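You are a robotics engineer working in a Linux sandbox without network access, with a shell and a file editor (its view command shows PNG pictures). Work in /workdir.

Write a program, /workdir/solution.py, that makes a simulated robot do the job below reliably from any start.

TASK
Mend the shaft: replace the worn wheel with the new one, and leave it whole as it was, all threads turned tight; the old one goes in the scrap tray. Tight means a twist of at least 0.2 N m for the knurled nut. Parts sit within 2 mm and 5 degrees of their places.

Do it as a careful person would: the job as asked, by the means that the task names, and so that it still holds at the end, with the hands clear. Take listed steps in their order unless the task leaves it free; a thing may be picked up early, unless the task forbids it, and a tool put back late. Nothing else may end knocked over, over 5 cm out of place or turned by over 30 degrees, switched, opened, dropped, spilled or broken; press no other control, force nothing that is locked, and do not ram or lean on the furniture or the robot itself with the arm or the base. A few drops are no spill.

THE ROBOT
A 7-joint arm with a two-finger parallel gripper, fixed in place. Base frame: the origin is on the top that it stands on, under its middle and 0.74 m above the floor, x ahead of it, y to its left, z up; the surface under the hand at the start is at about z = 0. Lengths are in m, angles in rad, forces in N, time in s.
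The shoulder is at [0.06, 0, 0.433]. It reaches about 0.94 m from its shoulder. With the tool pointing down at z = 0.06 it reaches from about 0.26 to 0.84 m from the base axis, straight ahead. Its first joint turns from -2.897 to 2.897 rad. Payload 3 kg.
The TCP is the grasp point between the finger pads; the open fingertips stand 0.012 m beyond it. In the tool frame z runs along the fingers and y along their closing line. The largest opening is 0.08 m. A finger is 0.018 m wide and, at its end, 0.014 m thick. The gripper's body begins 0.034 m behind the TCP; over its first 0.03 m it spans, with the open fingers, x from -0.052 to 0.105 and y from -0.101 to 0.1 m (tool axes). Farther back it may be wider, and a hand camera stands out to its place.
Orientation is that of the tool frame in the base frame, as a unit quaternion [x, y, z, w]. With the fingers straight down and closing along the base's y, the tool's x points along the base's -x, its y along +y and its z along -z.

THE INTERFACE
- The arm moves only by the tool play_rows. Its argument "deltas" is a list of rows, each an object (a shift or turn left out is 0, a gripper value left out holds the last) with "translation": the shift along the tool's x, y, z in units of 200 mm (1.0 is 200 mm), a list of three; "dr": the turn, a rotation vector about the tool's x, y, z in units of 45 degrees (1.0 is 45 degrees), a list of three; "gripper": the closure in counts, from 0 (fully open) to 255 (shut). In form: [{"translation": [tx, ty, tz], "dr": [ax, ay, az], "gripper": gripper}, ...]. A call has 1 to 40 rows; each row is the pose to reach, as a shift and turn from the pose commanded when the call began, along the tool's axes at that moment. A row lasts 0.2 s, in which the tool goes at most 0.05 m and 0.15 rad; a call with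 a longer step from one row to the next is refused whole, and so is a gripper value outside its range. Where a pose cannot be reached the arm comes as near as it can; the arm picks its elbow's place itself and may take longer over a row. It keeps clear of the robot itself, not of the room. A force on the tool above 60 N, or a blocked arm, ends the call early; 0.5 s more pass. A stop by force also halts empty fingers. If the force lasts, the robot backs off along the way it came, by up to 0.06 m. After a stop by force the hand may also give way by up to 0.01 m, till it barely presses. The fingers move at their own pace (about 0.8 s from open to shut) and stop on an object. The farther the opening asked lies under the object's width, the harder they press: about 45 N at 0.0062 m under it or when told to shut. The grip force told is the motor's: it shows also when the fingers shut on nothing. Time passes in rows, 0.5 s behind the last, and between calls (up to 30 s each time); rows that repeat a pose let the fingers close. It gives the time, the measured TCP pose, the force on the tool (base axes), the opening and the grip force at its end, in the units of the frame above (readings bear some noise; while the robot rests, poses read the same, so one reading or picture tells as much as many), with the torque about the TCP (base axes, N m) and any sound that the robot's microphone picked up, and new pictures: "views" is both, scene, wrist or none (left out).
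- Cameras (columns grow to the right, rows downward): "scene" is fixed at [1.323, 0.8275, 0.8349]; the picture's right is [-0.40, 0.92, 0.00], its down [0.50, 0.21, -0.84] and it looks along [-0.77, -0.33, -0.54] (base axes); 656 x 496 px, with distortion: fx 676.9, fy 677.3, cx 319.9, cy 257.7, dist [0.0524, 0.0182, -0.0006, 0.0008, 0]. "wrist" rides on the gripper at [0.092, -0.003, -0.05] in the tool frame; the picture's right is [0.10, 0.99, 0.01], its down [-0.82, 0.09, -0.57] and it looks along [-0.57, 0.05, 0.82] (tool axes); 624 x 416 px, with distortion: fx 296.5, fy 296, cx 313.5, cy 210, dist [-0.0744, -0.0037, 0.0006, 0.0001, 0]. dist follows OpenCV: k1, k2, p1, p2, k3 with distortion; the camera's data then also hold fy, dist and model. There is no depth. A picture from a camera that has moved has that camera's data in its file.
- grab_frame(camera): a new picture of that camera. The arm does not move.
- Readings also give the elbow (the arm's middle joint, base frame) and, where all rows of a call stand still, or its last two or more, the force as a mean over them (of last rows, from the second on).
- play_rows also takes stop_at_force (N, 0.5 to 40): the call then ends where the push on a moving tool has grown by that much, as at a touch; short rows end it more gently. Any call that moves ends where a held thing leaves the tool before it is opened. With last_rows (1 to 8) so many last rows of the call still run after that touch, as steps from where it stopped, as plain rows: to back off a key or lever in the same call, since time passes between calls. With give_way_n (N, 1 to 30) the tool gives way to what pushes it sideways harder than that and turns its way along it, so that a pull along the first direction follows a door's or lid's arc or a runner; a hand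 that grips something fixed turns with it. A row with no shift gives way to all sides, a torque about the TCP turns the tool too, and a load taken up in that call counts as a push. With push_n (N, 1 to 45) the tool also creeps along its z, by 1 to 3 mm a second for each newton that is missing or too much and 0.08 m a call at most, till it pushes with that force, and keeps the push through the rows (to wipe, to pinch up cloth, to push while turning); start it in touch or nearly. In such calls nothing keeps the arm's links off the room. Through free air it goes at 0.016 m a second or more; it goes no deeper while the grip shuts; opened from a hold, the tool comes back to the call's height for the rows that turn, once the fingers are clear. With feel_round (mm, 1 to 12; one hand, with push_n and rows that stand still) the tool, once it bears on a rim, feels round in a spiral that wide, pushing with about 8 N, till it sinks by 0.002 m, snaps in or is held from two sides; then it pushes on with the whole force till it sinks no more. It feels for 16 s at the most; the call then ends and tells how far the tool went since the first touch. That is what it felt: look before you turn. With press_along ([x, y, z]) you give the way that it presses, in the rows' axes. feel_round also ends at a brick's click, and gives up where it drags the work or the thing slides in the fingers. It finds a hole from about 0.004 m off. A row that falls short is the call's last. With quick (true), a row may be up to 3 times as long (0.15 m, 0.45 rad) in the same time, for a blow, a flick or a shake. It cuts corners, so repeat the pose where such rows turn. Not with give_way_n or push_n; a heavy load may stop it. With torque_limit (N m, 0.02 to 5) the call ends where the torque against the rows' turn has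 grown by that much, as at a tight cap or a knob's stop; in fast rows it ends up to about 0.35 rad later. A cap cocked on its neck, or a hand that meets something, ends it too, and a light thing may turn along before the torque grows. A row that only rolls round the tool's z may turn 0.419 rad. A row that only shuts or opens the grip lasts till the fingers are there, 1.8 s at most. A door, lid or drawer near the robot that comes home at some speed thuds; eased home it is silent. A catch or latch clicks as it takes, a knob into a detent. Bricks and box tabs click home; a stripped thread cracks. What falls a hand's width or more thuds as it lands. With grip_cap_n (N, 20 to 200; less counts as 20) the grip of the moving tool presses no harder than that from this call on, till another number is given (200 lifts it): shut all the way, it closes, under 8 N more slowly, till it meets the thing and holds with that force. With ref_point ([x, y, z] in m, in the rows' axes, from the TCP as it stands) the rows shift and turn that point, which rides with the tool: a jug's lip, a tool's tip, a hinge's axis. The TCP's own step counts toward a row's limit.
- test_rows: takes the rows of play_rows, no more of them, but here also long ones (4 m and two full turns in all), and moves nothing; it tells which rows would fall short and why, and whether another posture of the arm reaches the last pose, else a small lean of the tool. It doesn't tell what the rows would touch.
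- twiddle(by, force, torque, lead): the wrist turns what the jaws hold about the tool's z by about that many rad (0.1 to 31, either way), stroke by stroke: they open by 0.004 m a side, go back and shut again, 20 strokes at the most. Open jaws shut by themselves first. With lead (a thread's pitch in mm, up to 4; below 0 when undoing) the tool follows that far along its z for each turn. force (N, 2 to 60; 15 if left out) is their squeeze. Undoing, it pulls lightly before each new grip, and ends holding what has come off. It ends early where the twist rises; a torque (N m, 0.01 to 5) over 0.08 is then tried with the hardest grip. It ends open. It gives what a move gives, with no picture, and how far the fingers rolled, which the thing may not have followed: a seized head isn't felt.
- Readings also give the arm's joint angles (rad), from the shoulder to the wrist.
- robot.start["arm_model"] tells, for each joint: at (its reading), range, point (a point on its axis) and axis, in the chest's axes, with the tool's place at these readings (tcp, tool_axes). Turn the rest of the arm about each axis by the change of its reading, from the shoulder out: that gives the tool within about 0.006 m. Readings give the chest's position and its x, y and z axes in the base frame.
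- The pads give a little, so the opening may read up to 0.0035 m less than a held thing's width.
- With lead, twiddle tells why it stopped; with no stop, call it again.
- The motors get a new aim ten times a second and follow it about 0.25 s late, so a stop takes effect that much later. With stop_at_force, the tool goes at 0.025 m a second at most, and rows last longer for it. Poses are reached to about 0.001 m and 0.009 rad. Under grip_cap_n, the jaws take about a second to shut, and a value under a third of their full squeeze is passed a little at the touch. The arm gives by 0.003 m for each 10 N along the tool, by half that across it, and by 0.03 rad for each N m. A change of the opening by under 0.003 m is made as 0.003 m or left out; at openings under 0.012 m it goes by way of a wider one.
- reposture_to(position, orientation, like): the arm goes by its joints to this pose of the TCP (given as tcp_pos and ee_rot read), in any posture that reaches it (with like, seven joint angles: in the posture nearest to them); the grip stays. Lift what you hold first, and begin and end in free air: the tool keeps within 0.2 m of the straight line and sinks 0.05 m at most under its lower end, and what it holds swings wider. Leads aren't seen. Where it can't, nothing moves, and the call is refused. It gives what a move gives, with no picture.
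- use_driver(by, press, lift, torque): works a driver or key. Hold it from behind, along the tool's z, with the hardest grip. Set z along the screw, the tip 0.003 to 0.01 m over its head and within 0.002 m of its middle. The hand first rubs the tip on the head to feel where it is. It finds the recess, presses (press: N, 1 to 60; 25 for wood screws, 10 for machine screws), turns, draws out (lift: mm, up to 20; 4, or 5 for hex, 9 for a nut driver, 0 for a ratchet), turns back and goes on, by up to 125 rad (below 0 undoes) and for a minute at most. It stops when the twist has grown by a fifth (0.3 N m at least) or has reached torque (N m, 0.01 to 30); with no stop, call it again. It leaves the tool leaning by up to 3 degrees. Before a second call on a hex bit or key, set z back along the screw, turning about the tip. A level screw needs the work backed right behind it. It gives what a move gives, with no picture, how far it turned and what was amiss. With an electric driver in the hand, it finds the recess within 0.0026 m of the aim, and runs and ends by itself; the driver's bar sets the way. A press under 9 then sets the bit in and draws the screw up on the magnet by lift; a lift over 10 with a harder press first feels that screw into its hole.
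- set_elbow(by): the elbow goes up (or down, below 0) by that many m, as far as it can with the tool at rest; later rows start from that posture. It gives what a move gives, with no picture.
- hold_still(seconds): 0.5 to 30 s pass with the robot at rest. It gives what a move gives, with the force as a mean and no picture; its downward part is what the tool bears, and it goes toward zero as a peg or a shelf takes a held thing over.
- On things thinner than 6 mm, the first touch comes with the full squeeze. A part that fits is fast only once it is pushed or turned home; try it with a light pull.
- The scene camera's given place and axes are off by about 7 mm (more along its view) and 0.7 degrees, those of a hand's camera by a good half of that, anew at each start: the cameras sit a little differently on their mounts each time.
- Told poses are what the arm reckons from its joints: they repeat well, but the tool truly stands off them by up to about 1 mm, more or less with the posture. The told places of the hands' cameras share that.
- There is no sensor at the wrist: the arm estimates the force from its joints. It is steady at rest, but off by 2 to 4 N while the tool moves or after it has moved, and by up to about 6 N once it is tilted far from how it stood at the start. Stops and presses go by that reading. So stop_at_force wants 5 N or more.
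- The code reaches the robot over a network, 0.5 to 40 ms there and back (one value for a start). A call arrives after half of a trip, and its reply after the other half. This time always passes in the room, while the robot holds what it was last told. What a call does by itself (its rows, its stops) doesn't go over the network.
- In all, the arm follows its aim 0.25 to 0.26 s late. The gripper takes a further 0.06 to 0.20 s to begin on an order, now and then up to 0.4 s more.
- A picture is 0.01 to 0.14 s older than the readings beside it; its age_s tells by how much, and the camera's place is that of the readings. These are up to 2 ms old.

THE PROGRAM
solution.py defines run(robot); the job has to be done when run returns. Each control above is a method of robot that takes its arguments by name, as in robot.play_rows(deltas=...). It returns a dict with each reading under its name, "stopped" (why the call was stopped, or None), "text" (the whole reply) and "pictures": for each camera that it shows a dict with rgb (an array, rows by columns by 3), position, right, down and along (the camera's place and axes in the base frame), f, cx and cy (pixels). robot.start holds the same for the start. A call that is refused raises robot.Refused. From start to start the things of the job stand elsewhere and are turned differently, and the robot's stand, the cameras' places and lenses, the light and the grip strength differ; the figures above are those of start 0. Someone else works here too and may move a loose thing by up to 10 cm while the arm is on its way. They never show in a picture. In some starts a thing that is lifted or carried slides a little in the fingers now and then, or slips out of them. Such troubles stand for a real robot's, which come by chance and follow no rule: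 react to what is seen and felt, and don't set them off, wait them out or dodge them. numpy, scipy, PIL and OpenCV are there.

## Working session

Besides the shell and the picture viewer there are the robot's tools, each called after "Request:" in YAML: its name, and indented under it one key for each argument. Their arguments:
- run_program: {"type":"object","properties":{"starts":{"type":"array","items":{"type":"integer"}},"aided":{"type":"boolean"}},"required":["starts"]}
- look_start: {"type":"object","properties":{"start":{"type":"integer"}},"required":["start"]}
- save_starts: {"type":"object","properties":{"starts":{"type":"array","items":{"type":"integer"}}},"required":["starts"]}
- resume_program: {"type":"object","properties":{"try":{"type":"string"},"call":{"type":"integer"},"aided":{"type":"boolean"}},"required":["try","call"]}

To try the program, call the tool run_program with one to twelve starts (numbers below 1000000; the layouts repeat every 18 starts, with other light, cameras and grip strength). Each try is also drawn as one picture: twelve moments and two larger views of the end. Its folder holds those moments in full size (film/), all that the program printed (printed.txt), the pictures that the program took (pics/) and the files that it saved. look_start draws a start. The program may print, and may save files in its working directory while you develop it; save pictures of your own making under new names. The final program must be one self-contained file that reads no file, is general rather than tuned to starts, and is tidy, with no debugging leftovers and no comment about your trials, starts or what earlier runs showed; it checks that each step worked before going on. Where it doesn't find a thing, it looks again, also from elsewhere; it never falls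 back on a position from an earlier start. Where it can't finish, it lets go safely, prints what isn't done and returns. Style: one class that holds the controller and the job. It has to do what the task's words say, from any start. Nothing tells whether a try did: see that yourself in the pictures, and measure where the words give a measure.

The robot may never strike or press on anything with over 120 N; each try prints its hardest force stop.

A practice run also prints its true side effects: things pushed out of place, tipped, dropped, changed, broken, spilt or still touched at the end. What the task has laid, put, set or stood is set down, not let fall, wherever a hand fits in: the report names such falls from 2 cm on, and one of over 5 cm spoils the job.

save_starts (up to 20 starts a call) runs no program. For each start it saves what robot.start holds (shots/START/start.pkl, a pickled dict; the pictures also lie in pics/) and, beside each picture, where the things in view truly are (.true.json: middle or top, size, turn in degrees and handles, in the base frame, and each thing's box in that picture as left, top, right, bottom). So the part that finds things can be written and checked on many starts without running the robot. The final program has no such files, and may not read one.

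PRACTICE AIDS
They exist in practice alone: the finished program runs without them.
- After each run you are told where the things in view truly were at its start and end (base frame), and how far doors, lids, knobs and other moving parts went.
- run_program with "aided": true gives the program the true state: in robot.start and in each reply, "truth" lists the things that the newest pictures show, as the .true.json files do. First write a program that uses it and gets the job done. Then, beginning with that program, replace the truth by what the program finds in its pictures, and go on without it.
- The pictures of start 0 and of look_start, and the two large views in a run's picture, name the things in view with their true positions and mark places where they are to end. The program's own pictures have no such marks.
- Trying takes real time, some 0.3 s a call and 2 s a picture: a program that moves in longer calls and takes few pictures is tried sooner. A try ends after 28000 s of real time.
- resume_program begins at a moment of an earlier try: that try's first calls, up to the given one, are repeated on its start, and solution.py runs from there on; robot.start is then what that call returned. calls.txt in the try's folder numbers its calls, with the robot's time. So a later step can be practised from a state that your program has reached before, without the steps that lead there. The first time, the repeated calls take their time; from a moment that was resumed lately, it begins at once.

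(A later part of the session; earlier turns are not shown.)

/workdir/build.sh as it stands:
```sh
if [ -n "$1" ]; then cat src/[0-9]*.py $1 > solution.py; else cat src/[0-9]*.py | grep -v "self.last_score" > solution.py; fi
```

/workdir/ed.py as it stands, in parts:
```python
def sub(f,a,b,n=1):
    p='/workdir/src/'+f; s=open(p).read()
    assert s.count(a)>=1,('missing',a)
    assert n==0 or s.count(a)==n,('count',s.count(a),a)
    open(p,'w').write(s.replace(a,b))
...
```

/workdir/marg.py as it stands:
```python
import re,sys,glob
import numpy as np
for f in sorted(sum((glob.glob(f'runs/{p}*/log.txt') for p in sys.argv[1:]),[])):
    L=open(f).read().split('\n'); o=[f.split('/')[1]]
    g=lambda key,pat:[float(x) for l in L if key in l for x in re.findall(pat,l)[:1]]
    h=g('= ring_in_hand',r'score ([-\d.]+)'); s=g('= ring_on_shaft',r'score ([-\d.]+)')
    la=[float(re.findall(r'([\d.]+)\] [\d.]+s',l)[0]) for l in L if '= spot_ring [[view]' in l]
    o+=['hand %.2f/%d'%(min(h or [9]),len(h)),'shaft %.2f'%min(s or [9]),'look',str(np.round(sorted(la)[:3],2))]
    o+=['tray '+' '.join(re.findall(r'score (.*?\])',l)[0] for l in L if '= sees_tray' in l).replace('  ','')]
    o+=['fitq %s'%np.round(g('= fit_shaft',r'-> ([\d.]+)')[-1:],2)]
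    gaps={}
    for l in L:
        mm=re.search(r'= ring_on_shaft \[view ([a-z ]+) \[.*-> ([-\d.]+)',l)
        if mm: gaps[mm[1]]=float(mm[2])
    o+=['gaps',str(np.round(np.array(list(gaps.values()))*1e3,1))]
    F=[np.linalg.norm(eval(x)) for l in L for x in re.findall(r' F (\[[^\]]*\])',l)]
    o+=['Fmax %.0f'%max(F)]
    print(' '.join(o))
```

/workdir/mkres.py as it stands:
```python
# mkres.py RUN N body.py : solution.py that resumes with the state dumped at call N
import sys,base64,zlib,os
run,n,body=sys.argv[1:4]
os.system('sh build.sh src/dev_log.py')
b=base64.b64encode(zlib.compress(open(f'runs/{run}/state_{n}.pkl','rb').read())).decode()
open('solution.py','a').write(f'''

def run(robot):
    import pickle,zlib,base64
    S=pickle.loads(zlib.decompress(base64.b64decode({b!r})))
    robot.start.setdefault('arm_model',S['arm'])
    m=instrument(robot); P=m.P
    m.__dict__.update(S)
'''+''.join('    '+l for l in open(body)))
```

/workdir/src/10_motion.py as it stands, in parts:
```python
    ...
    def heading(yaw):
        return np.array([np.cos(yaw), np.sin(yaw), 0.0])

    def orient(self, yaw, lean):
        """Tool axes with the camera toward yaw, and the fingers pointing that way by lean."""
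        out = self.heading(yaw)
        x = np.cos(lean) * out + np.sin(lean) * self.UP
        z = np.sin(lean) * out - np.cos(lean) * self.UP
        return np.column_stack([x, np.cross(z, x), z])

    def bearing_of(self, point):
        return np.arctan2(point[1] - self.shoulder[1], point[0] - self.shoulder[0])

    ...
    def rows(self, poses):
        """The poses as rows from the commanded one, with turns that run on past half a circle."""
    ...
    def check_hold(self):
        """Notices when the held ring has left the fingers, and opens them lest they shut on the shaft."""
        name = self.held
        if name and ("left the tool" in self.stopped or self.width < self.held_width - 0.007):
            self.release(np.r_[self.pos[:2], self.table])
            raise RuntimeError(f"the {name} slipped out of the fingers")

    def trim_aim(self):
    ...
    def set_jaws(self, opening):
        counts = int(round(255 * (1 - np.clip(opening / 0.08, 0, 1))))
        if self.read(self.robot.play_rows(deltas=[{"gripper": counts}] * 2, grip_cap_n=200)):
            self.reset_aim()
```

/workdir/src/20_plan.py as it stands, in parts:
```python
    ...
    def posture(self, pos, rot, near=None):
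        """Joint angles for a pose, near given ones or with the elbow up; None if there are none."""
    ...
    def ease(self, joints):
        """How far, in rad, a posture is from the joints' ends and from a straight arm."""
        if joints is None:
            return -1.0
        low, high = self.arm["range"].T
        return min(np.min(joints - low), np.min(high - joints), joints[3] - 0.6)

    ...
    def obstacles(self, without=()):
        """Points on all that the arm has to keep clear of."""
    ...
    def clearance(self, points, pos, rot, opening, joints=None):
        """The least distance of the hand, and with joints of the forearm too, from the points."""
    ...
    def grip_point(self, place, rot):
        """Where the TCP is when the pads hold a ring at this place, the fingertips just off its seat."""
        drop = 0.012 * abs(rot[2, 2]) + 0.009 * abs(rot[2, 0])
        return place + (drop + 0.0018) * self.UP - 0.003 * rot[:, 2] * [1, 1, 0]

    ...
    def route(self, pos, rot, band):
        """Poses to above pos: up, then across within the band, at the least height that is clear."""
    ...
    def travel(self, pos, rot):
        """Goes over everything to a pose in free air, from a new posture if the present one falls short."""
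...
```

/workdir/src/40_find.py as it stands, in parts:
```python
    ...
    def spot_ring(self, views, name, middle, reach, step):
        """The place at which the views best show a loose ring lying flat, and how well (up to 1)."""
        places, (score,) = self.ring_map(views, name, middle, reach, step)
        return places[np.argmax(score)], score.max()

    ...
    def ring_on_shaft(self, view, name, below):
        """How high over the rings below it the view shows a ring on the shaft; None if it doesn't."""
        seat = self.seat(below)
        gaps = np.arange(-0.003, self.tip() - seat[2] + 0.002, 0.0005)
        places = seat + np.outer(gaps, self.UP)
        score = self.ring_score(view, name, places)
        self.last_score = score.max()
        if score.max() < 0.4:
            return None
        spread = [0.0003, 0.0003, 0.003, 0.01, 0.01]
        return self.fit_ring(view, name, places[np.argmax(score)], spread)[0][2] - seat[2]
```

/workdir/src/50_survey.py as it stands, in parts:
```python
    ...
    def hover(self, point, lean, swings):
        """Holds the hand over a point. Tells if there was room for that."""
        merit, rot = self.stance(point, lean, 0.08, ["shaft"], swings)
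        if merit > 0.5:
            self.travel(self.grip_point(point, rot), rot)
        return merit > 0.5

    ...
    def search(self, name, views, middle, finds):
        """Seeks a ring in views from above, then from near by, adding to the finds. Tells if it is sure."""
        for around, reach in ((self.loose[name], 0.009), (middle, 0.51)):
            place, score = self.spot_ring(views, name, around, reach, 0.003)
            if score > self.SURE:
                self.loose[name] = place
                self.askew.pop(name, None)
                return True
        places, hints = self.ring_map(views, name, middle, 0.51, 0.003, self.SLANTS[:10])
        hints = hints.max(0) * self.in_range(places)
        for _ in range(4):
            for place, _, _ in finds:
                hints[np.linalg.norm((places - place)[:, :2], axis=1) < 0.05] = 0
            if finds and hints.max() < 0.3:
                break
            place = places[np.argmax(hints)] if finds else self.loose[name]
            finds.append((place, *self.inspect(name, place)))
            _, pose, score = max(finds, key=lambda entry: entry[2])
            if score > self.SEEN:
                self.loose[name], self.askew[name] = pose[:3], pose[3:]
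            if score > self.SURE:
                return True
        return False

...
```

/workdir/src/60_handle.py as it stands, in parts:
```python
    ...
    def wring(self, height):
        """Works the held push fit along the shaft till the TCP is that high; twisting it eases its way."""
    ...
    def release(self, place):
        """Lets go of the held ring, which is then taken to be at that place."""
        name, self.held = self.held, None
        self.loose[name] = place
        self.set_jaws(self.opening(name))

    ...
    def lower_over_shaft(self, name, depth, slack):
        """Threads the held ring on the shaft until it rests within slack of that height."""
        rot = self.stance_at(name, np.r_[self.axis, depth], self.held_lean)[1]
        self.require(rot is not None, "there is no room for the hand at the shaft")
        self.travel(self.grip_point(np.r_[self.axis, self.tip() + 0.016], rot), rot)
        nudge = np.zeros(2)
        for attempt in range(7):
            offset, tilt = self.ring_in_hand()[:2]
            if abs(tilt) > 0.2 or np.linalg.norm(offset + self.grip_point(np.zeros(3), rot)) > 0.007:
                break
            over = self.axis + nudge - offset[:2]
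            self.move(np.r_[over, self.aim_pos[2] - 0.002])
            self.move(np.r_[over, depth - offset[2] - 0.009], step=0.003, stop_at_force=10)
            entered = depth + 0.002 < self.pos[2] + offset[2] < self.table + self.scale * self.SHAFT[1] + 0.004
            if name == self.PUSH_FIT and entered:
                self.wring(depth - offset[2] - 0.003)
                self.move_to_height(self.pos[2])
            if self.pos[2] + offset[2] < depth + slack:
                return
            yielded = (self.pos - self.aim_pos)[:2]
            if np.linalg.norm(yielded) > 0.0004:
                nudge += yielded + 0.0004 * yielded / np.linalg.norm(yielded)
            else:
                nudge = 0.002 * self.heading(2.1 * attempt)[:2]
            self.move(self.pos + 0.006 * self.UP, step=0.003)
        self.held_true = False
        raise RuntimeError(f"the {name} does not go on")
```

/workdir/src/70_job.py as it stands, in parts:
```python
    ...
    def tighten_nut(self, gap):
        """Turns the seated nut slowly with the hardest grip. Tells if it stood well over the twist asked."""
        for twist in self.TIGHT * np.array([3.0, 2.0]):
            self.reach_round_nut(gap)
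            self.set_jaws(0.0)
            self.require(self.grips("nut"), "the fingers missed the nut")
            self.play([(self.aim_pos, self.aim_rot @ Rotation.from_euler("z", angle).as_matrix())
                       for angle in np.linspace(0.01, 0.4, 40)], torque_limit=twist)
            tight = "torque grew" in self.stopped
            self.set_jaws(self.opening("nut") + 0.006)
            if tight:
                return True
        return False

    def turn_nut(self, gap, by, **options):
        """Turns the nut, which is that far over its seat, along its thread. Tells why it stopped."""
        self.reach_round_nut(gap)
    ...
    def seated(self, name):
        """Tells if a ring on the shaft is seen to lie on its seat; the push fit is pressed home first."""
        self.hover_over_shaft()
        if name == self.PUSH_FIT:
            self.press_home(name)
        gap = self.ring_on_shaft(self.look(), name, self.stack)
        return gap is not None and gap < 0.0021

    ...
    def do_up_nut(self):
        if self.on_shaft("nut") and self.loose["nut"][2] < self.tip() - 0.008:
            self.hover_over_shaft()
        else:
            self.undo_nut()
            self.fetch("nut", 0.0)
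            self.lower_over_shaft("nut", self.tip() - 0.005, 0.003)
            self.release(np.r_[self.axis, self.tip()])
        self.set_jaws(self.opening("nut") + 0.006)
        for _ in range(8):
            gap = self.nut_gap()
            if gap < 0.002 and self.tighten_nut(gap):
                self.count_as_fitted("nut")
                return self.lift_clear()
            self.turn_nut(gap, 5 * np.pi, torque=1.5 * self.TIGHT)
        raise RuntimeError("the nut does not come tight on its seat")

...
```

```bash
cd /workdir && python3 - <<'E'
from ed import *
sub('40_find.py','if score.max() < 0.4:','if score.max() < (0.4 if name == "nut" else 0.3):')
sub('70_job.py','gap < 0.0021','gap < 0.004')
sub('70_job.py','if gap < 0.002 and','if gap < 0.003 and')
sub('60_handle.py','self.wring(depth - offset[2] - 0.003)','self.wring(depth - offset[2] - 0.006)')
sub('10_motion.py','''            self.release(np.r_[self.pos[:2], self.table])
''','''            self.release(np.r_[self.pos[:2], self.table])
            self.askew[name] = np.zeros(2)
''')
sub('60_handle.py','''                return True
        return False

    def fetch''','''                return True
        self.askew[name] = np.zeros(2)
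        return False

    def fetch''')
sub('50_survey.py','''        for around, reach in ((self.loose[name], 0.009), (middle, 0.51)):
            place, score = self.spot_ring(views, name, around, reach, 0.003)
            if score > self.SURE:''','''        in_place = self.SURE if name in self.askew else self.SEEN
        for around, reach, least in ((self.loose[name], 0.009, in_place), (middle, 0.51, self.SURE)):
            place, score = self.spot_ring(views, name, around, reach, 0.003)
            if score > least:''')
sub('50_survey.py','''        if merit > 0.5:
            self.travel(self.grip_point(point, rot), rot)
        return merit > 0.5''','''        if merit > 0.3:
            self.travel(self.grip_point(point, rot), rot)
        return merit > 0.3''')
E
sh build.sh src/dev_log.py && python3 smoke.py
```

```text
smoke ok
```

Request:
run_program:
  starts: [18,21,22,23,24,26,29,30,31,33,34,35]
  aided: true

```text
start 18: the program ran to its end; ended at 800 s after 308 calls; force stops 0; side effects: none; picture: runs/028_start18/film.png
truly, at the start (base frame, m): belt pulley middle [0.277, 0.405, 0.04], turned 59.0 degrees; new wheel middle [0.515, 0.565, 0.008], turned 127.0 degrees; brass spacer middle [0.277, 0.405, 0.085], turned 59.0 degrees; ball bearing middle [0.277, 0.405, 0.098], turned 59.0 degrees; end collar middle [0.277, 0.405, 0.109], turned 59.0 degrees; knurled nut middle [0.277, 0.405, 0.125], turned 78.0 degrees; worn wheel middle [0.277, 0.405, 0.07], turned 59.0 degrees; scrap tray top [0.331, 0.576, 0.004], turned 42.0 degrees
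truly, at the end (base frame, m): belt pulley middle [0.277, 0.405, 0.04], turned 62.0 degrees; new wheel middle [0.277, 0.405, 0.07], turned -100.0 degrees; brass spacer middle [0.277, 0.405, 0.085], turned 57.0 degrees; ball bearing middle [0.277, 0.405, 0.098], turned 59.0 degrees; end collar middle [0.277, 0.405, 0.109], turned 60.0 degrees; knurled nut middle [0.277, 0.405, 0.123], turned 102.0 degrees; worn wheel middle [0.331, 0.576, 0.012], turned -12.0 degrees; scrap tray top [0.331, 0.576, 0.004], turned 42.0 degrees; scrap tray middle [0.331, 0.576, 0.014], turned 42.0 degrees; leaflet middle [0.063, 0.522, 0.132], turned 56.0 degrees
The shaft is mended.

start 21: the program ran to its end; ended at 788 s after 352 calls; force stops 0; side effects: none; picture: runs/028_start21/film.png
truly, at the start (base frame, m): belt pulley middle [0.498, -0.018, 0.04], turned 168.0 degrees; brass spacer middle [0.498, -0.018, 0.055], turned 168.0 degrees; new wheel middle [0.524, 0.112, 0.008], turned 83.0 degrees; brass spacer middle [0.498, -0.018, 0.086], turned 168.0 degrees; ball bearing middle [0.498, -0.018, 0.098], turned 168.0 degrees; end collar middle [0.498, -0.018, 0.11], turned 168.0 degrees; knurled nut middle [0.498, -0.018, 0.126], turned -47.0 degrees; worn wheel middle [0.498, -0.018, 0.07], turned 168.0 degrees; scrap tray top [0.342, 0.096, 0.003], turned 172.0 degrees; scrap tray middle [0.342, 0.096, 0.013], turned 172.0 degrees
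truly, at the end (base frame, m): belt pulley middle [0.498, -0.017, 0.04], turned 168.0 degrees; new wheel middle [0.498, -0.017, 0.07], turned 77.0 degrees; brass spacer middle [0.498, -0.017, 0.086], turned 10.0 degrees; ball bearing middle [0.498, -0.018, 0.098], turned 163.0 degrees; end collar middle [0.498, -0.018, 0.11], turned 2.0 degrees; knurled nut middle [0.498, -0.018, 0.124], turned 26.0 degrees; worn wheel middle [0.343, 0.096, 0.012], turned 143.0 degrees; scrap tray top [0.342, 0.096, 0.003], turned 172.0 degrees; scrap tray middle [0.342, 0.096, 0.013], turned 172.0 degrees; leaflet middle [0.456, -0.24, 0.139], turned 167.0 degrees
Trouble: the new wheel slipped out of the fingers.
Trouble: the spacer is not where it was.
The shaft is mended.

start 22: the program ran to its end; ended at 741 s after 309 calls; force stops 0; side effects: none; picture: runs/028_start22/film.png
truly, at the start (base frame, m): belt pulley middle [0.215, 0.456, 0.032], turned 41.0 degrees; brass spacer middle [0.215, 0.456, 0.046], turned 41.0 degrees; new wheel middle [0.356, 0.589, 0.0], turned -62.0 degrees; brass spacer middle [0.215, 0.456, 0.076], turned 41.0 degrees; ball bearing middle [0.215, 0.456, 0.089], turned 41.0 degrees; end collar middle [0.215, 0.456, 0.1], turned 41.0 degrees; knurled nut middle [0.215, 0.456, 0.116], turned 134.0 degrees; worn wheel middle [0.215, 0.456, 0.061], turned 41.0 degrees; scrap tray top [0.442, 0.468, -0.004], turned -56.0 degrees; leaflet middle [-0.019, 0.618, 0.117], turned 53.0 degrees
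truly, at the end (base frame, m): belt pulley middle [0.215, 0.456, 0.032], turned 41.0 degrees; new wheel middle [0.215, 0.456, 0.061], turned -153.0 degrees; brass spacer middle [0.215, 0.456, 0.076], turned 50.0 degrees; ball bearing middle [0.215, 0.457, 0.089], turned 44.0 degrees; end collar middle [0.214, 0.457, 0.1], turned 41.0 degrees; knurled nut middle [0.215, 0.456, 0.114], turned -44.0 degrees; worn wheel middle [0.445, 0.469, 0.004], turned 140.0 degrees; scrap tray top [0.443, 0.468, -0.004], turned -56.0 degrees; scrap tray middle [0.443, 0.468, 0.006], turned -56.0 degrees
The shaft is mended.

start 23: the program ran to its end; ended at 875 s after 384 calls; force stops 0; side effects: none; picture: runs/028_start23/film.png
truly, at the start (base frame, m): belt pulley middle [0.332, -0.287, 0.036], turned 140.0 degrees; brass spacer middle [0.332, -0.287, 0.051], turned 140.0 degrees; new wheel middle [0.394, -0.174, 0.005], turned 61.0 degrees; brass spacer middle [0.332, -0.287, 0.082], turned 140.0 degrees; ball bearing middle [0.332, -0.287, 0.094], turned 140.0 degrees; end collar middle [0.332, -0.287, 0.106], turned 140.0 degrees; knurled nut middle [0.332, -0.287, 0.119], turned 140.0 degrees; worn wheel middle [0.332, -0.287, 0.066], turned 140.0 degrees; scrap tray top [0.127, -0.204, 0.0], turned 124.0 degrees; scrap tray middle [0.127, -0.204, 0.01], turned 124.0 degrees; leaflet middle [0.091, -0.498, 0.122], turned 140.0 degrees
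truly, at the end (base frame, m): belt pulley middle [0.332, -0.287, 0.036], turned 141.0 degrees; brass spacer middle [0.332, -0.288, 0.051], turned 140.0 degrees; new wheel middle [0.332, -0.287, 0.066], turned 12.0 degrees; brass spacer middle [0.332, -0.288, 0.082], turned 141.0 degrees; ball bearing middle [0.333, -0.288, 0.094], turned 148.0 degrees; end collar middle [0.332, -0.288, 0.106], turned 142.0 degrees; knurled nut middle [0.332, -0.287, 0.119], turned 66.0 degrees; worn wheel middle [0.134, -0.213, 0.009], turned 71.0 degrees; scrap tray top [0.127, -0.204, 0.0], turned 124.0 degrees; scrap tray middle [0.127, -0.204, 0.01], turned 124.0 degrees; leaflet middle [0.091, -0.498, 0.122], turned 140.0 degrees
Trouble: the nut does not go on.
The shaft is mended.

start 24: the program ran to its end; ended at 815 s after 327 calls; force stops 0; side effects: none; picture: runs/028_start24/film.png
truly, at the start (base frame, m): belt pulley middle [0.523, 0.189, 0.038], turned 46.0 degrees; brass spacer middle [0.523, 0.189, 0.052], turned 46.0 degrees; new wheel middle [0.657, 0.218, 0.007], turned -57.0 degrees; brass spacer middle [0.523, 0.189, 0.082], turned 46.0 degrees; ball bearing middle [0.523, 0.189, 0.094], turned 46.0 degrees; end collar middle [0.523, 0.189, 0.106], turned 46.0 degrees; knurled nut middle [0.523, 0.189, 0.12], turned -23.0 degrees; worn wheel middle [0.523, 0.189, 0.067], turned 46.0 degrees; scrap tray top [0.616, 0.382, 0.003], turned 59.0 degrees
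truly, at the end (base frame, m): belt pulley middle [0.523, 0.19, 0.038], turned 46.0 degrees; brass spacer middle [0.523, 0.19, 0.052], turned 46.0 degrees; new wheel middle [0.523, 0.189, 0.067], turned 35.0 degrees; brass spacer middle [0.523, 0.189, 0.082], turned 60.0 degrees; ball bearing middle [0.523, 0.189, 0.094], turned 38.0 degrees; end collar middle [0.523, 0.189, 0.106], turned 41.0 degrees; knurled nut middle [0.523, 0.189, 0.119], turned -26.0 degrees; worn wheel middle [0.616, 0.381, 0.011], turned -86.0 degrees; scrap tray top [0.616, 0.382, 0.003], turned 59.0 degrees; scrap tray middle [0.616, 0.382, 0.013], turned 59.0 degrees; leaflet middle [0.306, 0.345, 0.138], turned 44.0 degrees
Trouble: the worn wheel slipped out of the fingers.
The shaft is mended.

start 26: the program ran to its end; ended at 890 s after 350 calls; force stops 0; side effects: none; picture: runs/028_start26/film.png
truly, at the start (base frame, m): belt pulley middle [0.491, 0.054, 0.041], turned -175.0 degrees; brass spacer middle [0.491, 0.054, 0.056], turned -175.0 degrees; new wheel middle [0.284, 0.218, 0.008], turned 180.0 degrees; brass spacer middle [0.491, 0.054, 0.088], turned -175.0 degrees; ball bearing middle [0.491, 0.054, 0.101], turned -175.0 degrees; end collar middle [0.491, 0.054, 0.112], turned -175.0 degrees; knurled nut middle [0.491, 0.054, 0.13], turned -126.0 degrees; worn wheel middle [0.491, 0.054, 0.072], turned -175.0 degrees; scrap tray top [0.276, -0.036, 0.004], turned -172.0 degrees
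truly, at the end (base frame, m): belt pulley middle [0.491, 0.054, 0.041], turned -175.0 degrees; brass spacer middle [0.491, 0.054, 0.056], turned -175.0 degrees; new wheel middle [0.491, 0.054, 0.072], turned -172.0 degrees; brass spacer middle [0.491, 0.054, 0.088], turned 172.0 degrees; ball bearing middle [0.491, 0.054, 0.101], turned 172.0 degrees; end collar middle [0.491, 0.053, 0.112], turned -175.0 degrees; knurled nut middle [0.491, 0.054, 0.127], turned -164.0 degrees; worn wheel middle [0.275, -0.016, 0.012], turned 114.0 degrees; scrap tray top [0.276, -0.036, 0.004], turned -172.0 degrees; scrap tray middle [0.276, -0.036, 0.014], turned -172.0 degrees; leaflet middle [0.61, -0.141, 0.123], turned 169.0 degrees
Trouble: the spacer is not where it was.
The shaft is mended.

start 29: the program ran to its end; ended at 892 s after 348 calls; force stops 0; side effects: none; picture: runs/028_start29/film.png
truly, at the start (base frame, m): belt pulley middle [0.475, -0.061, 0.037], turned 167.0 degrees; new wheel middle [0.378, 0.117, 0.005], turned 65.0 degrees; brass spacer middle [0.475, -0.061, 0.082], turned 167.0 degrees; ball bearing middle [0.475, -0.061, 0.094], turned 167.0 degrees; end collar middle [0.475, -0.061, 0.106], turned 167.0 degrees; knurled nut middle [0.475, -0.061, 0.119], turned 167.0 degrees; worn wheel middle [0.475, -0.061, 0.066], turned 167.0 degrees; scrap tray top [0.252, -0.075, 0.0], turned 174.0 degrees; leaflet middle [0.32, -0.318, 0.129], turned 171.0 degrees; scrap tray middle [0.252, -0.075, 0.01], turned 174.0 degrees
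truly, at the end (base frame, m): belt pulley middle [0.475, -0.061, 0.037], turned 167.0 degrees; new wheel middle [0.475, -0.061, 0.066], turned -53.0 degrees; brass spacer middle [0.475, -0.061, 0.082], turned 108.0 degrees; ball bearing middle [0.475, -0.062, 0.094], turned 157.0 degrees; end collar middle [0.475, -0.061, 0.106], turned 164.0 degrees; knurled nut middle [0.475, -0.061, 0.119], turned 84.0 degrees; worn wheel middle [0.265, -0.077, 0.009], turned 110.0 degrees; scrap tray top [0.252, -0.075, 0.0], turned 174.0 degrees; scrap tray middle [0.252, -0.075, 0.01], turned 174.0 degrees; leaflet middle [0.32, -0.318, 0.129], turned 171.0 degrees
Trouble: the spacer is not where it was.
The shaft is mended.

start 30: the program ran to its end; ended at 867 s after 643 calls; force stops 0; side effects: none; picture: runs/028_start30/film.png
truly, at the start (base frame, m): belt pulley middle [0.406, 0.028, 0.037], turned 169.0 degrees; brass spacer middle [0.406, 0.028, 0.051], turned 169.0 degrees; new wheel middle [0.199, 0.259, 0.004], turned -178.0 degrees; brass spacer middle [0.406, 0.028, 0.083], turned 169.0 degrees; ball bearing middle [0.406, 0.028, 0.096], turned 169.0 degrees; end collar middle [0.406, 0.028, 0.108], turned 169.0 degrees; knurled nut middle [0.406, 0.028, 0.125], turned 111.0 degrees; worn wheel middle [0.406, 0.028, 0.067], turned 169.0 degrees
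truly, at the end (base frame, m): belt pulley middle [0.406, 0.028, 0.037], turned 169.0 degrees; brass spacer middle [0.406, 0.028, 0.051], turned 169.0 degrees; new wheel middle [0.107, 0.225, 0.004], turned -176.0 degrees; brass spacer middle [0.516, -0.083, 0.002], turned -176.0 degrees; ball bearing middle [0.437, 0.178, 0.001], turned -171.0 degrees; end collar middle [0.556, 0.137, 0.001], turned 179.0 degrees; knurled nut middle [0.576, -0.002, 0.002], turned 136.0 degrees; worn wheel middle [0.537, 0.258, 0.004], turned -167.0 degrees; scrap tray top [0.259, -0.003, -0.001], turned 112.0 degrees
Trouble: the arm does not get to a place.
Trouble: the arm does not get to a place.
Trouble: the arm does not get to a place.
Trouble: the arm does not get to a place.
Trouble: the arm does not get to a place.
Trouble: the arm does not get to a place.
Not done: fit the new wheel; fit the spacer; fit the bearing; fit the collar; turn the nut tight; scrap the worn wheel.

start 31: the program ran to its end; ended at 667 s after 290 calls; force stops 0; side effects: none; picture: runs/028_start31/film.png
truly, at the start (base frame, m): belt pulley middle [0.455, 0.337, 0.036], turned 13.0 degrees; brass spacer middle [0.455, 0.337, 0.05], turned 13.0 degrees; new wheel middle [0.737, 0.349, 0.004], turned -94.0 degrees; brass spacer middle [0.455, 0.337, 0.08], turned 13.0 degrees; ball bearing middle [0.455, 0.337, 0.092], turned 13.0 degrees; end collar middle [0.455, 0.337, 0.103], turned 13.0 degrees; knurled nut middle [0.455, 0.337, 0.119], turned 114.0 degrees; worn wheel middle [0.455, 0.337, 0.065], turned 13.0 degrees; scrap tray top [0.647, 0.467, 0.0], turned 21.0 degrees; leaflet middle [0.394, 0.606, 0.126], turned 6.0 degrees
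truly, at the end (base frame, m): belt pulley middle [0.455, 0.337, 0.036], turned 13.0 degrees; brass spacer middle [0.455, 0.337, 0.05], turned 14.0 degrees; new wheel middle [0.456, 0.337, 0.065], turned 40.0 degrees; brass spacer middle [0.455, 0.337, 0.08], turned 15.0 degrees; ball bearing middle [0.455, 0.337, 0.092], turned 18.0 degrees; end collar middle [0.455, 0.337, 0.103], turned 13.0 degrees; knurled nut middle [0.455, 0.337, 0.117], turned -93.0 degrees; worn wheel middle [0.646, 0.467, 0.008], turned 11.0 degrees; scrap tray top [0.648, 0.468, 0.0], turned 21.0 degrees; scrap tray middle [0.648, 0.468, 0.01], turned 21.0 degrees; leaflet middle [0.394, 0.606, 0.126], turned 6.0 degrees
The shaft is mended.

start 33: the program ran to its end; ended at 783 s after 302 calls; force stops 0; side effects: none; picture: runs/028_start33/film.png
truly, at the start (base frame, m): belt pulley middle [0.397, -0.312, 0.034], turned 131.0 degrees; brass spacer middle [0.397, -0.312, 0.048], turned 131.0 degrees; new wheel middle [0.399, -0.157, 0.003], turned 107.0 degrees; brass spacer middle [0.397, -0.312, 0.078], turned 131.0 degrees; ball bearing middle [0.397, -0.312, 0.09], turned 131.0 degrees; end collar middle [0.397, -0.312, 0.102], turned 131.0 degrees; knurled nut middle [0.397, -0.312, 0.115], turned 131.0 degrees; worn wheel middle [0.397, -0.312, 0.063], turned 131.0 degrees; scrap tray top [0.204, -0.196, -0.001], turned 119.0 degrees
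truly, at the end (base frame, m): belt pulley middle [0.397, -0.312, 0.034], turned 131.0 degrees; brass spacer middle [0.397, -0.312, 0.048], turned 131.0 degrees; new wheel middle [0.397, -0.311, 0.063], turned 59.0 degrees; brass spacer middle [0.397, -0.312, 0.078], turned 130.0 degrees; ball bearing middle [0.396, -0.312, 0.09], turned 130.0 degrees; end collar middle [0.397, -0.312, 0.102], turned 130.0 degrees; knurled nut middle [0.397, -0.312, 0.115], turned 96.0 degrees; worn wheel middle [0.205, -0.197, 0.008], turned -165.0 degrees; scrap tray top [0.204, -0.196, -0.001], turned 119.0 degrees; scrap tray middle [0.204, -0.196, 0.01], turned 119.0 degrees; leaflet middle [0.122, -0.422, 0.121], turned 139.0 degrees
The shaft is mended.

start 34: the program ran to its end; ended at 704 s after 289 calls; force stops 0; side effects: none; picture: runs/028_start34/film.png
truly, at the start (base frame, m): belt pulley middle [0.249, 0.403, 0.031], turned 59.0 degrees; brass spacer middle [0.249, 0.403, 0.045], turned 59.0 degrees; new wheel middle [0.43, 0.534, -0.001], turned -77.0 degrees; brass spacer middle [0.249, 0.403, 0.076], turned 59.0 degrees; ball bearing middle [0.249, 0.403, 0.088], turned 59.0 degrees; end collar middle [0.249, 0.403, 0.1], turned 59.0 degrees; knurled nut middle [0.249, 0.403, 0.114], turned -31.0 degrees; worn wheel middle [0.249, 0.403, 0.06], turned 59.0 degrees; scrap tray top [0.296, 0.622, -0.006], turned 53.0 degrees; leaflet middle [0.02, 0.585, 0.125], turned 59.0 degrees
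truly, at the end (base frame, m): belt pulley middle [0.249, 0.403, 0.031], turned 68.0 degrees; brass spacer middle [0.249, 0.403, 0.045], turned 67.0 degrees; new wheel middle [0.249, 0.403, 0.06], turned 45.0 degrees; brass spacer middle [0.249, 0.403, 0.076], turned 67.0 degrees; ball bearing middle [0.249, 0.403, 0.088], turned 58.0 degrees; end collar middle [0.249, 0.403, 0.1], turned 44.0 degrees; knurled nut middle [0.249, 0.403, 0.113], turned -50.0 degrees; worn wheel middle [0.295, 0.622, 0.003], turned 109.0 degrees; scrap tray top [0.296, 0.623, -0.006], turned 53.0 degrees; scrap tray middle [0.296, 0.623, 0.005], turned 53.0 degrees; leaflet middle [0.02, 0.585, 0.125], turned 59.0 degrees
The shaft is mended.

start 35: the program ran to its end; ended at 927 s after 387 calls; force stops 0; side effects: none; picture: runs/028_start35/film.png
truly, at the start (base frame, m): belt pulley middle [0.444, 0.042, 0.035], turned -166.0 degrees; new wheel middle [0.429, -0.049, 0.003], turned 170.0 degrees; brass spacer middle [0.444, 0.042, 0.08], turned -166.0 degrees; ball bearing middle [0.444, 0.042, 0.093], turned -166.0 degrees; end collar middle [0.444, 0.042, 0.104], turned -166.0 degrees; knurled nut middle [0.444, 0.042, 0.119], turned 66.0 degrees; worn wheel middle [0.444, 0.042, 0.065], turned -166.0 degrees; scrap tray top [0.255, -0.069, -0.002], turned -162.0 degrees; leaflet middle [0.591, -0.23, 0.13], turned -164.0 degrees
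truly, at the end (base frame, m): belt pulley middle [0.444, 0.042, 0.035], turned -166.0 degrees; new wheel middle [0.444, 0.042, 0.065], turned -29.0 degrees; brass spacer middle [0.444, 0.042, 0.08], turned -162.0 degrees; ball bearing middle [0.444, 0.042, 0.093], turned -160.0 degrees; end collar middle [0.443, 0.042, 0.104], turned -167.0 degrees; knurled nut middle [0.444, 0.042, 0.118], turned 96.0 degrees; worn wheel middle [0.257, -0.067, 0.007], turned 159.0 degrees; scrap tray top [0.255, -0.069, -0.002], turned -162.0 degrees; scrap tray middle [0.255, -0.069, 0.007], turned -162.0 degrees; leaflet middle [0.591, -0.23, 0.13], turned -164.0 degrees
Trouble: the bearing slipped out of the fingers.
The shaft is mended.
```

```bash
cd /workdir; python3 marg.py 028; sed -n '/persist \[fit new/,$p' runs/028_start30/log.txt | grep -v "pic\|grab" | cut -c1-330 | head -16
```

```text
028_start18 hand 0.75/6 shaft 0.42 look [0.67 0.74 0.77] tray [1. 422.] fitq [0.66] gaps [ 0.7 -0.8 -2.5  0.2 -0.8] Fmax 30
028_start21 hand 0.75/5 shaft 0.52 look [0.   0.   0.73] tray [1. 435.] fitq [0.56] gaps [ 1.4 -0.3 -0.3  1.2 -0.5] Fmax 30
028_start22 hand 0.74/5 shaft 0.43 look [0.   0.66 0.67] tray [1. 501.] fitq [0.55] gaps [ 2.1 -1.2 -1.5  0.5 -1.1] Fmax 22
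028_start23 hand 0.79/15 shaft 0.49 look [0.73 0.74 0.74] tray [1. 417.] fitq [0.64] gaps [ 0.8 -0.8 -2.5  0.3 -0.6] Fmax 28
028_start24 hand 0.76/5 shaft 0.49 look [0.69 0.69 0.73] tray [1. 565.] fitq [0.6] gaps [ 1.  -1.5 -2.2 -0.6 -1.1] Fmax 30
028_start26 hand 0.74/5 shaft 0.47 look [0.  0.  0.7] tray [1. 145.] fitq [0.52] gaps [ 1.2 -0.5 -1.   0.9 -0.4] Fmax 29
028_start29 hand 0.76/10 shaft 0.56 look [0.   0.   0.67] tray [1. 363.] fitq [0.69] gaps [ 0.7 -1.9 -1.7 -0.  -1.1] Fmax 28
028_start30 hand 9.00/0 shaft 0.60 look [0.   0.72 0.73] tray  fitq [0.54] gaps [11.] Fmax 18
028_start31 hand 0.74/5 shaft 0.42 look [0.65 0.65 0.67] tray [1. 392.] fitq [0.61] gaps [ 1.2 -0.1 -1.3 -1.1 -1.2] Fmax 25
028_start33 hand 0.72/5 shaft 0.46 look [0.65 0.66 0.68] tray [1. 370.] fitq [0.54] gaps [ 1.1 -0.7 -1.7 -0.7 -1.4] Fmax 27
028_start34 hand 0.75/5 shaft 0.44 look [0.6  0.72 0.74] tray [1. 484.] fitq [0.58] gaps [ 2.1 -0.   0.   1.5  0.6] Fmax 31
028_start35 hand 0.71/5 shaft 0.52 look [0.   0.66 0.67] tray [1. 376.] fitq [0.56] gaps [ 0.5 -1.4 -1.6  0.1 -1.9] Fmax 31
>> persist [fit new wheel]
STATE 146
      #147 test_rows every row is in reach
      #148 play_rows 27  t 355.0 [0.2016, 0.2615, 0.0597] F [-1.9, -0.9, 0.8] w 0.067 0.0 j [ 0.64  0.68  0.36  2.38 -0.34  0.95  0.25]  
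      #149 play_rows 1  t 355.7 [0.2017, 0.2614, 0.0548] F [0.2, -0.5, 2.2] w 0.067 0.1 j [ 0.64  0.7   0.35  2.37 -0.34  0.94  0.26]  
      #150 play_rows 2 {'grip_cap_n': 200} t 356.7 [0.2017, 0.2614, 0.0547] F [0.1, -0.5, 2.1] w 0.07 0.0 j [ 0.64  0.7   0.35  2.37 -0.34  0.94  0.26]  
        TRUTH new wheel [0.107, 0.225] [-0.005, 0.013] 0
  = spot_ring [[view] new wheel [ 0.2003  0.26   -0.0067] 0.0150 0.0015] -> [[ 0.1853  0.245  -0.0048] 0.0000] 0.0s   
  = spot_ring [[view] new wheel [ 0.2003  0.26   -0.0067] 0.1200 0.0015] -> [[ 0.1058  0.2255 -0.0048] 0.7215] 0.1s   
  = fit_ring [view new wheel [ 0.1058  0.2255 -0.0048] [0.0030 0.0030 0.0003 0.0100 0.0100]] -> [[ 0.1058  0.2254 -0.0049] [-0.003   0.0004  1.    ]] 0.0s   
      #152 test_rows would fall short: row 16, 17, 18 (row 16: the arm would meet the robot's body; short by 0.015 m and 0.0 rad; another posture of the arm reaches the last pose)
      #153 test_rows would fall short: row 23, 24, 25 (row 23: the arm would meet the robot's body; short by 0.015 m and 0.0 rad; another posture of the arm reaches the last pose)
      #154 test_rows would fall short: row 35, 36, 37 (row 35: the arm would meet the robot's body; short by 0.015 m and 0.0 rad; another posture of the arm reaches the last pose)
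      #155 play_rows 17  t 361.2 [0.2011, 0.261, 0.3647] F [0.9, -0.4, 0.0] w 0.07 0.0 j [ 0.53 -0.18  0.54  2.42  0.05  1.65 -0.07]  
      #156 play_rows 6  t 362.9 [0.269, 0.3859, 0.3649] F [0.9, -0.8, 1.2] w 0.07 0.0 j [ 0.56  0.29  0.55  1.91 -0.1   1.77  0.11]  
      #157 reposture_to 0  t 365.0 [0.1473, 0.4313, 0.3646] F [1.6, 0.0, 0.9] w 0.07 0.1 j [ 1.36  0.08  0.04  2.1  -0.08  1.49 -0.11]  
```

```bash
cd /workdir && ls runs/028_start30/film | head -20; python3 -c "
import cv2,glob
f=sorted(glob.glob('runs/028_start30/film/*'))
im=cv2.imread(f[9]); print(im.shape); cv2.imwrite('v/a.png',im)"
```

```text
00_0s.png
01_27s.png
02_47s.png
03_140s.png
04_221s.png
05_280s.png
06_330s.png
07_414s.png
08_485s.png
09_605s.png
10_712s.png
11_867s.png
(400, 640, 3)
```

View /workdir/v/a.png

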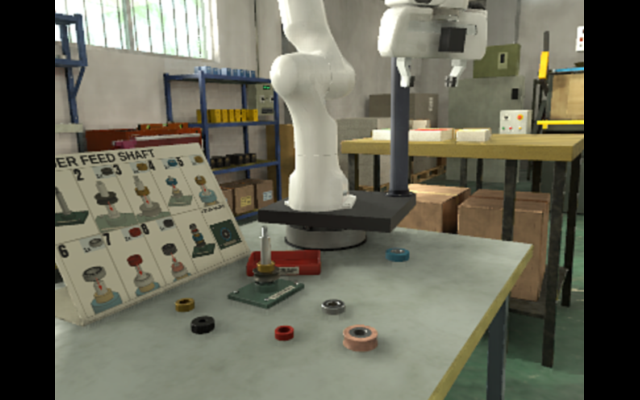

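```bash
cd /workdir && cat > b1.py <<'E'
import re
p=np.array([.106,.2255,m.table]); m.loose['new wheel']=p; O=m.obstacles(['new wheel'])
for lean in (0,22,45,60,72):
    o=[]
    for sw in range(-90,136,15):
        rot=m.orient(m.bearing_of(p)+np.pi+np.radians(sw),np.radians(lean)); g=m.grip_point(p,rot)
        c=m.clearance(O,g,rot,.068); e=m.ease(m.posture(g,rot))
        if c<.001 or e<0: continue
        poses=m.route(g,rot,m.BANDS[1]); some=poses[::-(len(poses)//40+1)][::-1]
        t=robot.test_rows(deltas=m.rows(some))['text']
        o.append('%d c%.0f e%.2f %s'%(sw,c*1e3,e,'OK' if 'short' not in t else '%s/%d %s'%(re.findall(r'row ([\d, ]+)',t)[0].replace(' ',''),len(some),re.findall(r'short by ([\d.]+)',t)[0])))
    print(lean,' | '.join(o))
E
python3 mkres.py 028_start30 146 b1.py
```

```text
(no output)
```

Request:
resume_program:
  try: "028_start30"
  call: 146
  aided: true

```text
start 30: the program ran to its end; ended at 350 s after 19 calls; force stops 0; side effects: none; picture: runs/029_start30/film.png
truly, at the start (base frame, m): belt pulley middle [0.406, 0.028, 0.037], turned 169.0 degrees; brass spacer middle [0.406, 0.028, 0.051], turned 169.0 degrees; new wheel middle [0.199, 0.259, 0.004], turned -178.0 degrees; brass spacer middle [0.406, 0.028, 0.083], turned 169.0 degrees; ball bearing middle [0.406, 0.028, 0.096], turned 169.0 degrees; end collar middle [0.406, 0.028, 0.108], turned 169.0 degrees; knurled nut middle [0.406, 0.028, 0.125], turned 111.0 degrees; worn wheel middle [0.406, 0.028, 0.067], turned 169.0 degrees
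truly, at the end (base frame, m): belt pulley middle [0.406, 0.028, 0.037], turned 169.0 degrees; brass spacer middle [0.406, 0.028, 0.051], turned 169.0 degrees; new wheel middle [0.199, 0.259, 0.004], turned -178.0 degrees; brass spacer middle [0.516, -0.083, 0.002], turned -176.0 degrees; ball bearing middle [0.437, 0.178, 0.001], turned -171.0 degrees; end collar middle [0.556, 0.137, 0.001], turned 179.0 degrees; knurled nut middle [0.576, -0.002, 0.002], turned 136.0 degrees; worn wheel middle [0.537, 0.258, 0.004], turned -167.0 degrees; scrap tray middle [0.259, -0.003, 0.008], turned 112.0 degrees
0 
22 
45 
60 -60 c5 e0.59 34,35,36/36 0.021 | -45 c7 e0.65 34,35,36/36 0.021 | -30 c10 e0.70 34,35,36/36 0.021 | -15 c14 e0.73 34,35,36/36 0.021 | 0 c18 e0.74 34,35,36/36 0.021 | 15 c21 e0.73 34,35,36/36 0.017 | 30 c16 e0.70 34,35,36/36 0.021 | 45 c7 e0.65 34,35,36/36 0.021
72 -75 c5 e0.66 34,35,36/36 0.02 | -60 c11 e0.74 34,35,36/36 0.02 | -45 c17 e0.75 34,35,36/36 0.02 | -30 c23 e0.75 34,35,36/36 0.02 | -15 c30 e0.74 34,35,36/36 0.02 | 0 c37 e0.74 34,35,36/36 0.02 | 15 c40 e0.74 34,35,36/36 0.019 | 30 c34 e0.75 34,35,36/36 0.02 | 45 c20 e0.75 34,35,36/36 0.02 | 60 c7 e0.74 34,35,36/36 0.02 | 75 c1 e0.59 35,36,37/37 0.02
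```

```bash
cd /workdir && cat > b1.py <<'E'
import re
def probe(p,lean,z,sw=0):
    p=np.r_[p,m.table+z]; out=m.heading(m.bearing_of(p))
    rot=m.orient(m.bearing_of(p)+np.pi+sw,np.radians(lean)); g=m.grip_point(p,rot)
    poses=m.route(g+.13*out,rot,m.BANDS[1]); some=poses[::-(len(poses)//12+1)][::-1]; n=len(some)
    D=np.arange(.125,-.0101,-.005)[:40-n]; some+=[(g+d*out,rot) for d in D]
    t=robot.test_rows(deltas=m.rows(some))['text']
    if 'short' not in t: return 'OK'
    k=int(re.findall(r'row (\d+)',t)[0])-n-1
    return str((g+D[k]*out)[:2].round(3))+('' if 'body' in t else 'X') if k>=0 else 'early'
for p in([.106,.2255],[.15,.15],[.17,0],[.15,-.12],[.08,-.17]):
    print(p,[(l,z,probe(p,l,z)) for l,z in((45,0),(72,0),(72,.03),(72,.07))])
m.set_jaws(0)
print([(l,z,probe([.106,.2255],l,z)) for l,z in((45,0),(72,0))])
E
python3 mkres.py 028_start30 146 b1.py
```

```text
(no output)
```

Request:
resume_program:
  try: "028_start30"
  call: 146

```text
start 30: the program ran to its end; ended at 353 s after 23 calls; force stops 0; side effects: none; picture: runs/030_start30/film.png
truly, at the start (base frame, m): belt pulley middle [0.406, 0.028, 0.037], turned 169.0 degrees; brass spacer middle [0.406, 0.028, 0.051], turned 169.0 degrees; new wheel middle [0.199, 0.259, 0.004], turned -178.0 degrees; brass spacer middle [0.406, 0.028, 0.083], turned 169.0 degrees; ball bearing middle [0.406, 0.028, 0.096], turned 169.0 degrees; end collar middle [0.406, 0.028, 0.108], turned 169.0 degrees; knurled nut middle [0.406, 0.028, 0.125], turned 111.0 degrees; worn wheel middle [0.406, 0.028, 0.067], turned 169.0 degrees
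truly, at the end (base frame, m): belt pulley middle [0.406, 0.028, 0.037], turned 169.0 degrees; brass spacer middle [0.406, 0.028, 0.051], turned 169.0 degrees; new wheel middle [0.199, 0.259, 0.004], turned -178.0 degrees; brass spacer middle [0.516, -0.083, 0.002], turned -176.0 degrees; ball bearing middle [0.437, 0.178, 0.001], turned -171.0 degrees; end collar middle [0.556, 0.137, 0.001], turned 179.0 degrees; knurled nut middle [0.576, -0.002, 0.002], turned 136.0 degrees; worn wheel middle [0.537, 0.258, 0.004], turned -167.0 degrees; scrap tray middle [0.259, -0.003, 0.008], turned 112.0 degrees
[0.106, 0.2255] [(45, 0, 'OK'), (72, 0, 'OK'), (72, 0.03, 'OK'), (72, 0.07, '[0.108 0.233]')]
[0.15, 0.15] [(45, 0, '[0.159 0.165]'), (72, 0, 'OK'), (72, 0.03, '[0.159 0.165]'), (72, 0.07, '[0.182 0.204]')]
[0.17, 0] [(45, 0, '[ 0.177 -0.   ]'), (72, 0, 'OK'), (72, 0.03, 'OK'), (72, 0.07, 'OK')]
[0.15, -0.12] [(45, 0, 'OK'), (72, 0, 'OK'), (72, 0.03, 'OK'), (72, 0.07, '[ 0.149 -0.118]')]
[0.08, -0.17] [(45, 0, 'OK'), (72, 0, 'OK'), (72, 0.03, 'OK'), (72, 0.07, 'OK')]
[(45, 0, 'OK'), (72, 0, 'OK')]
```

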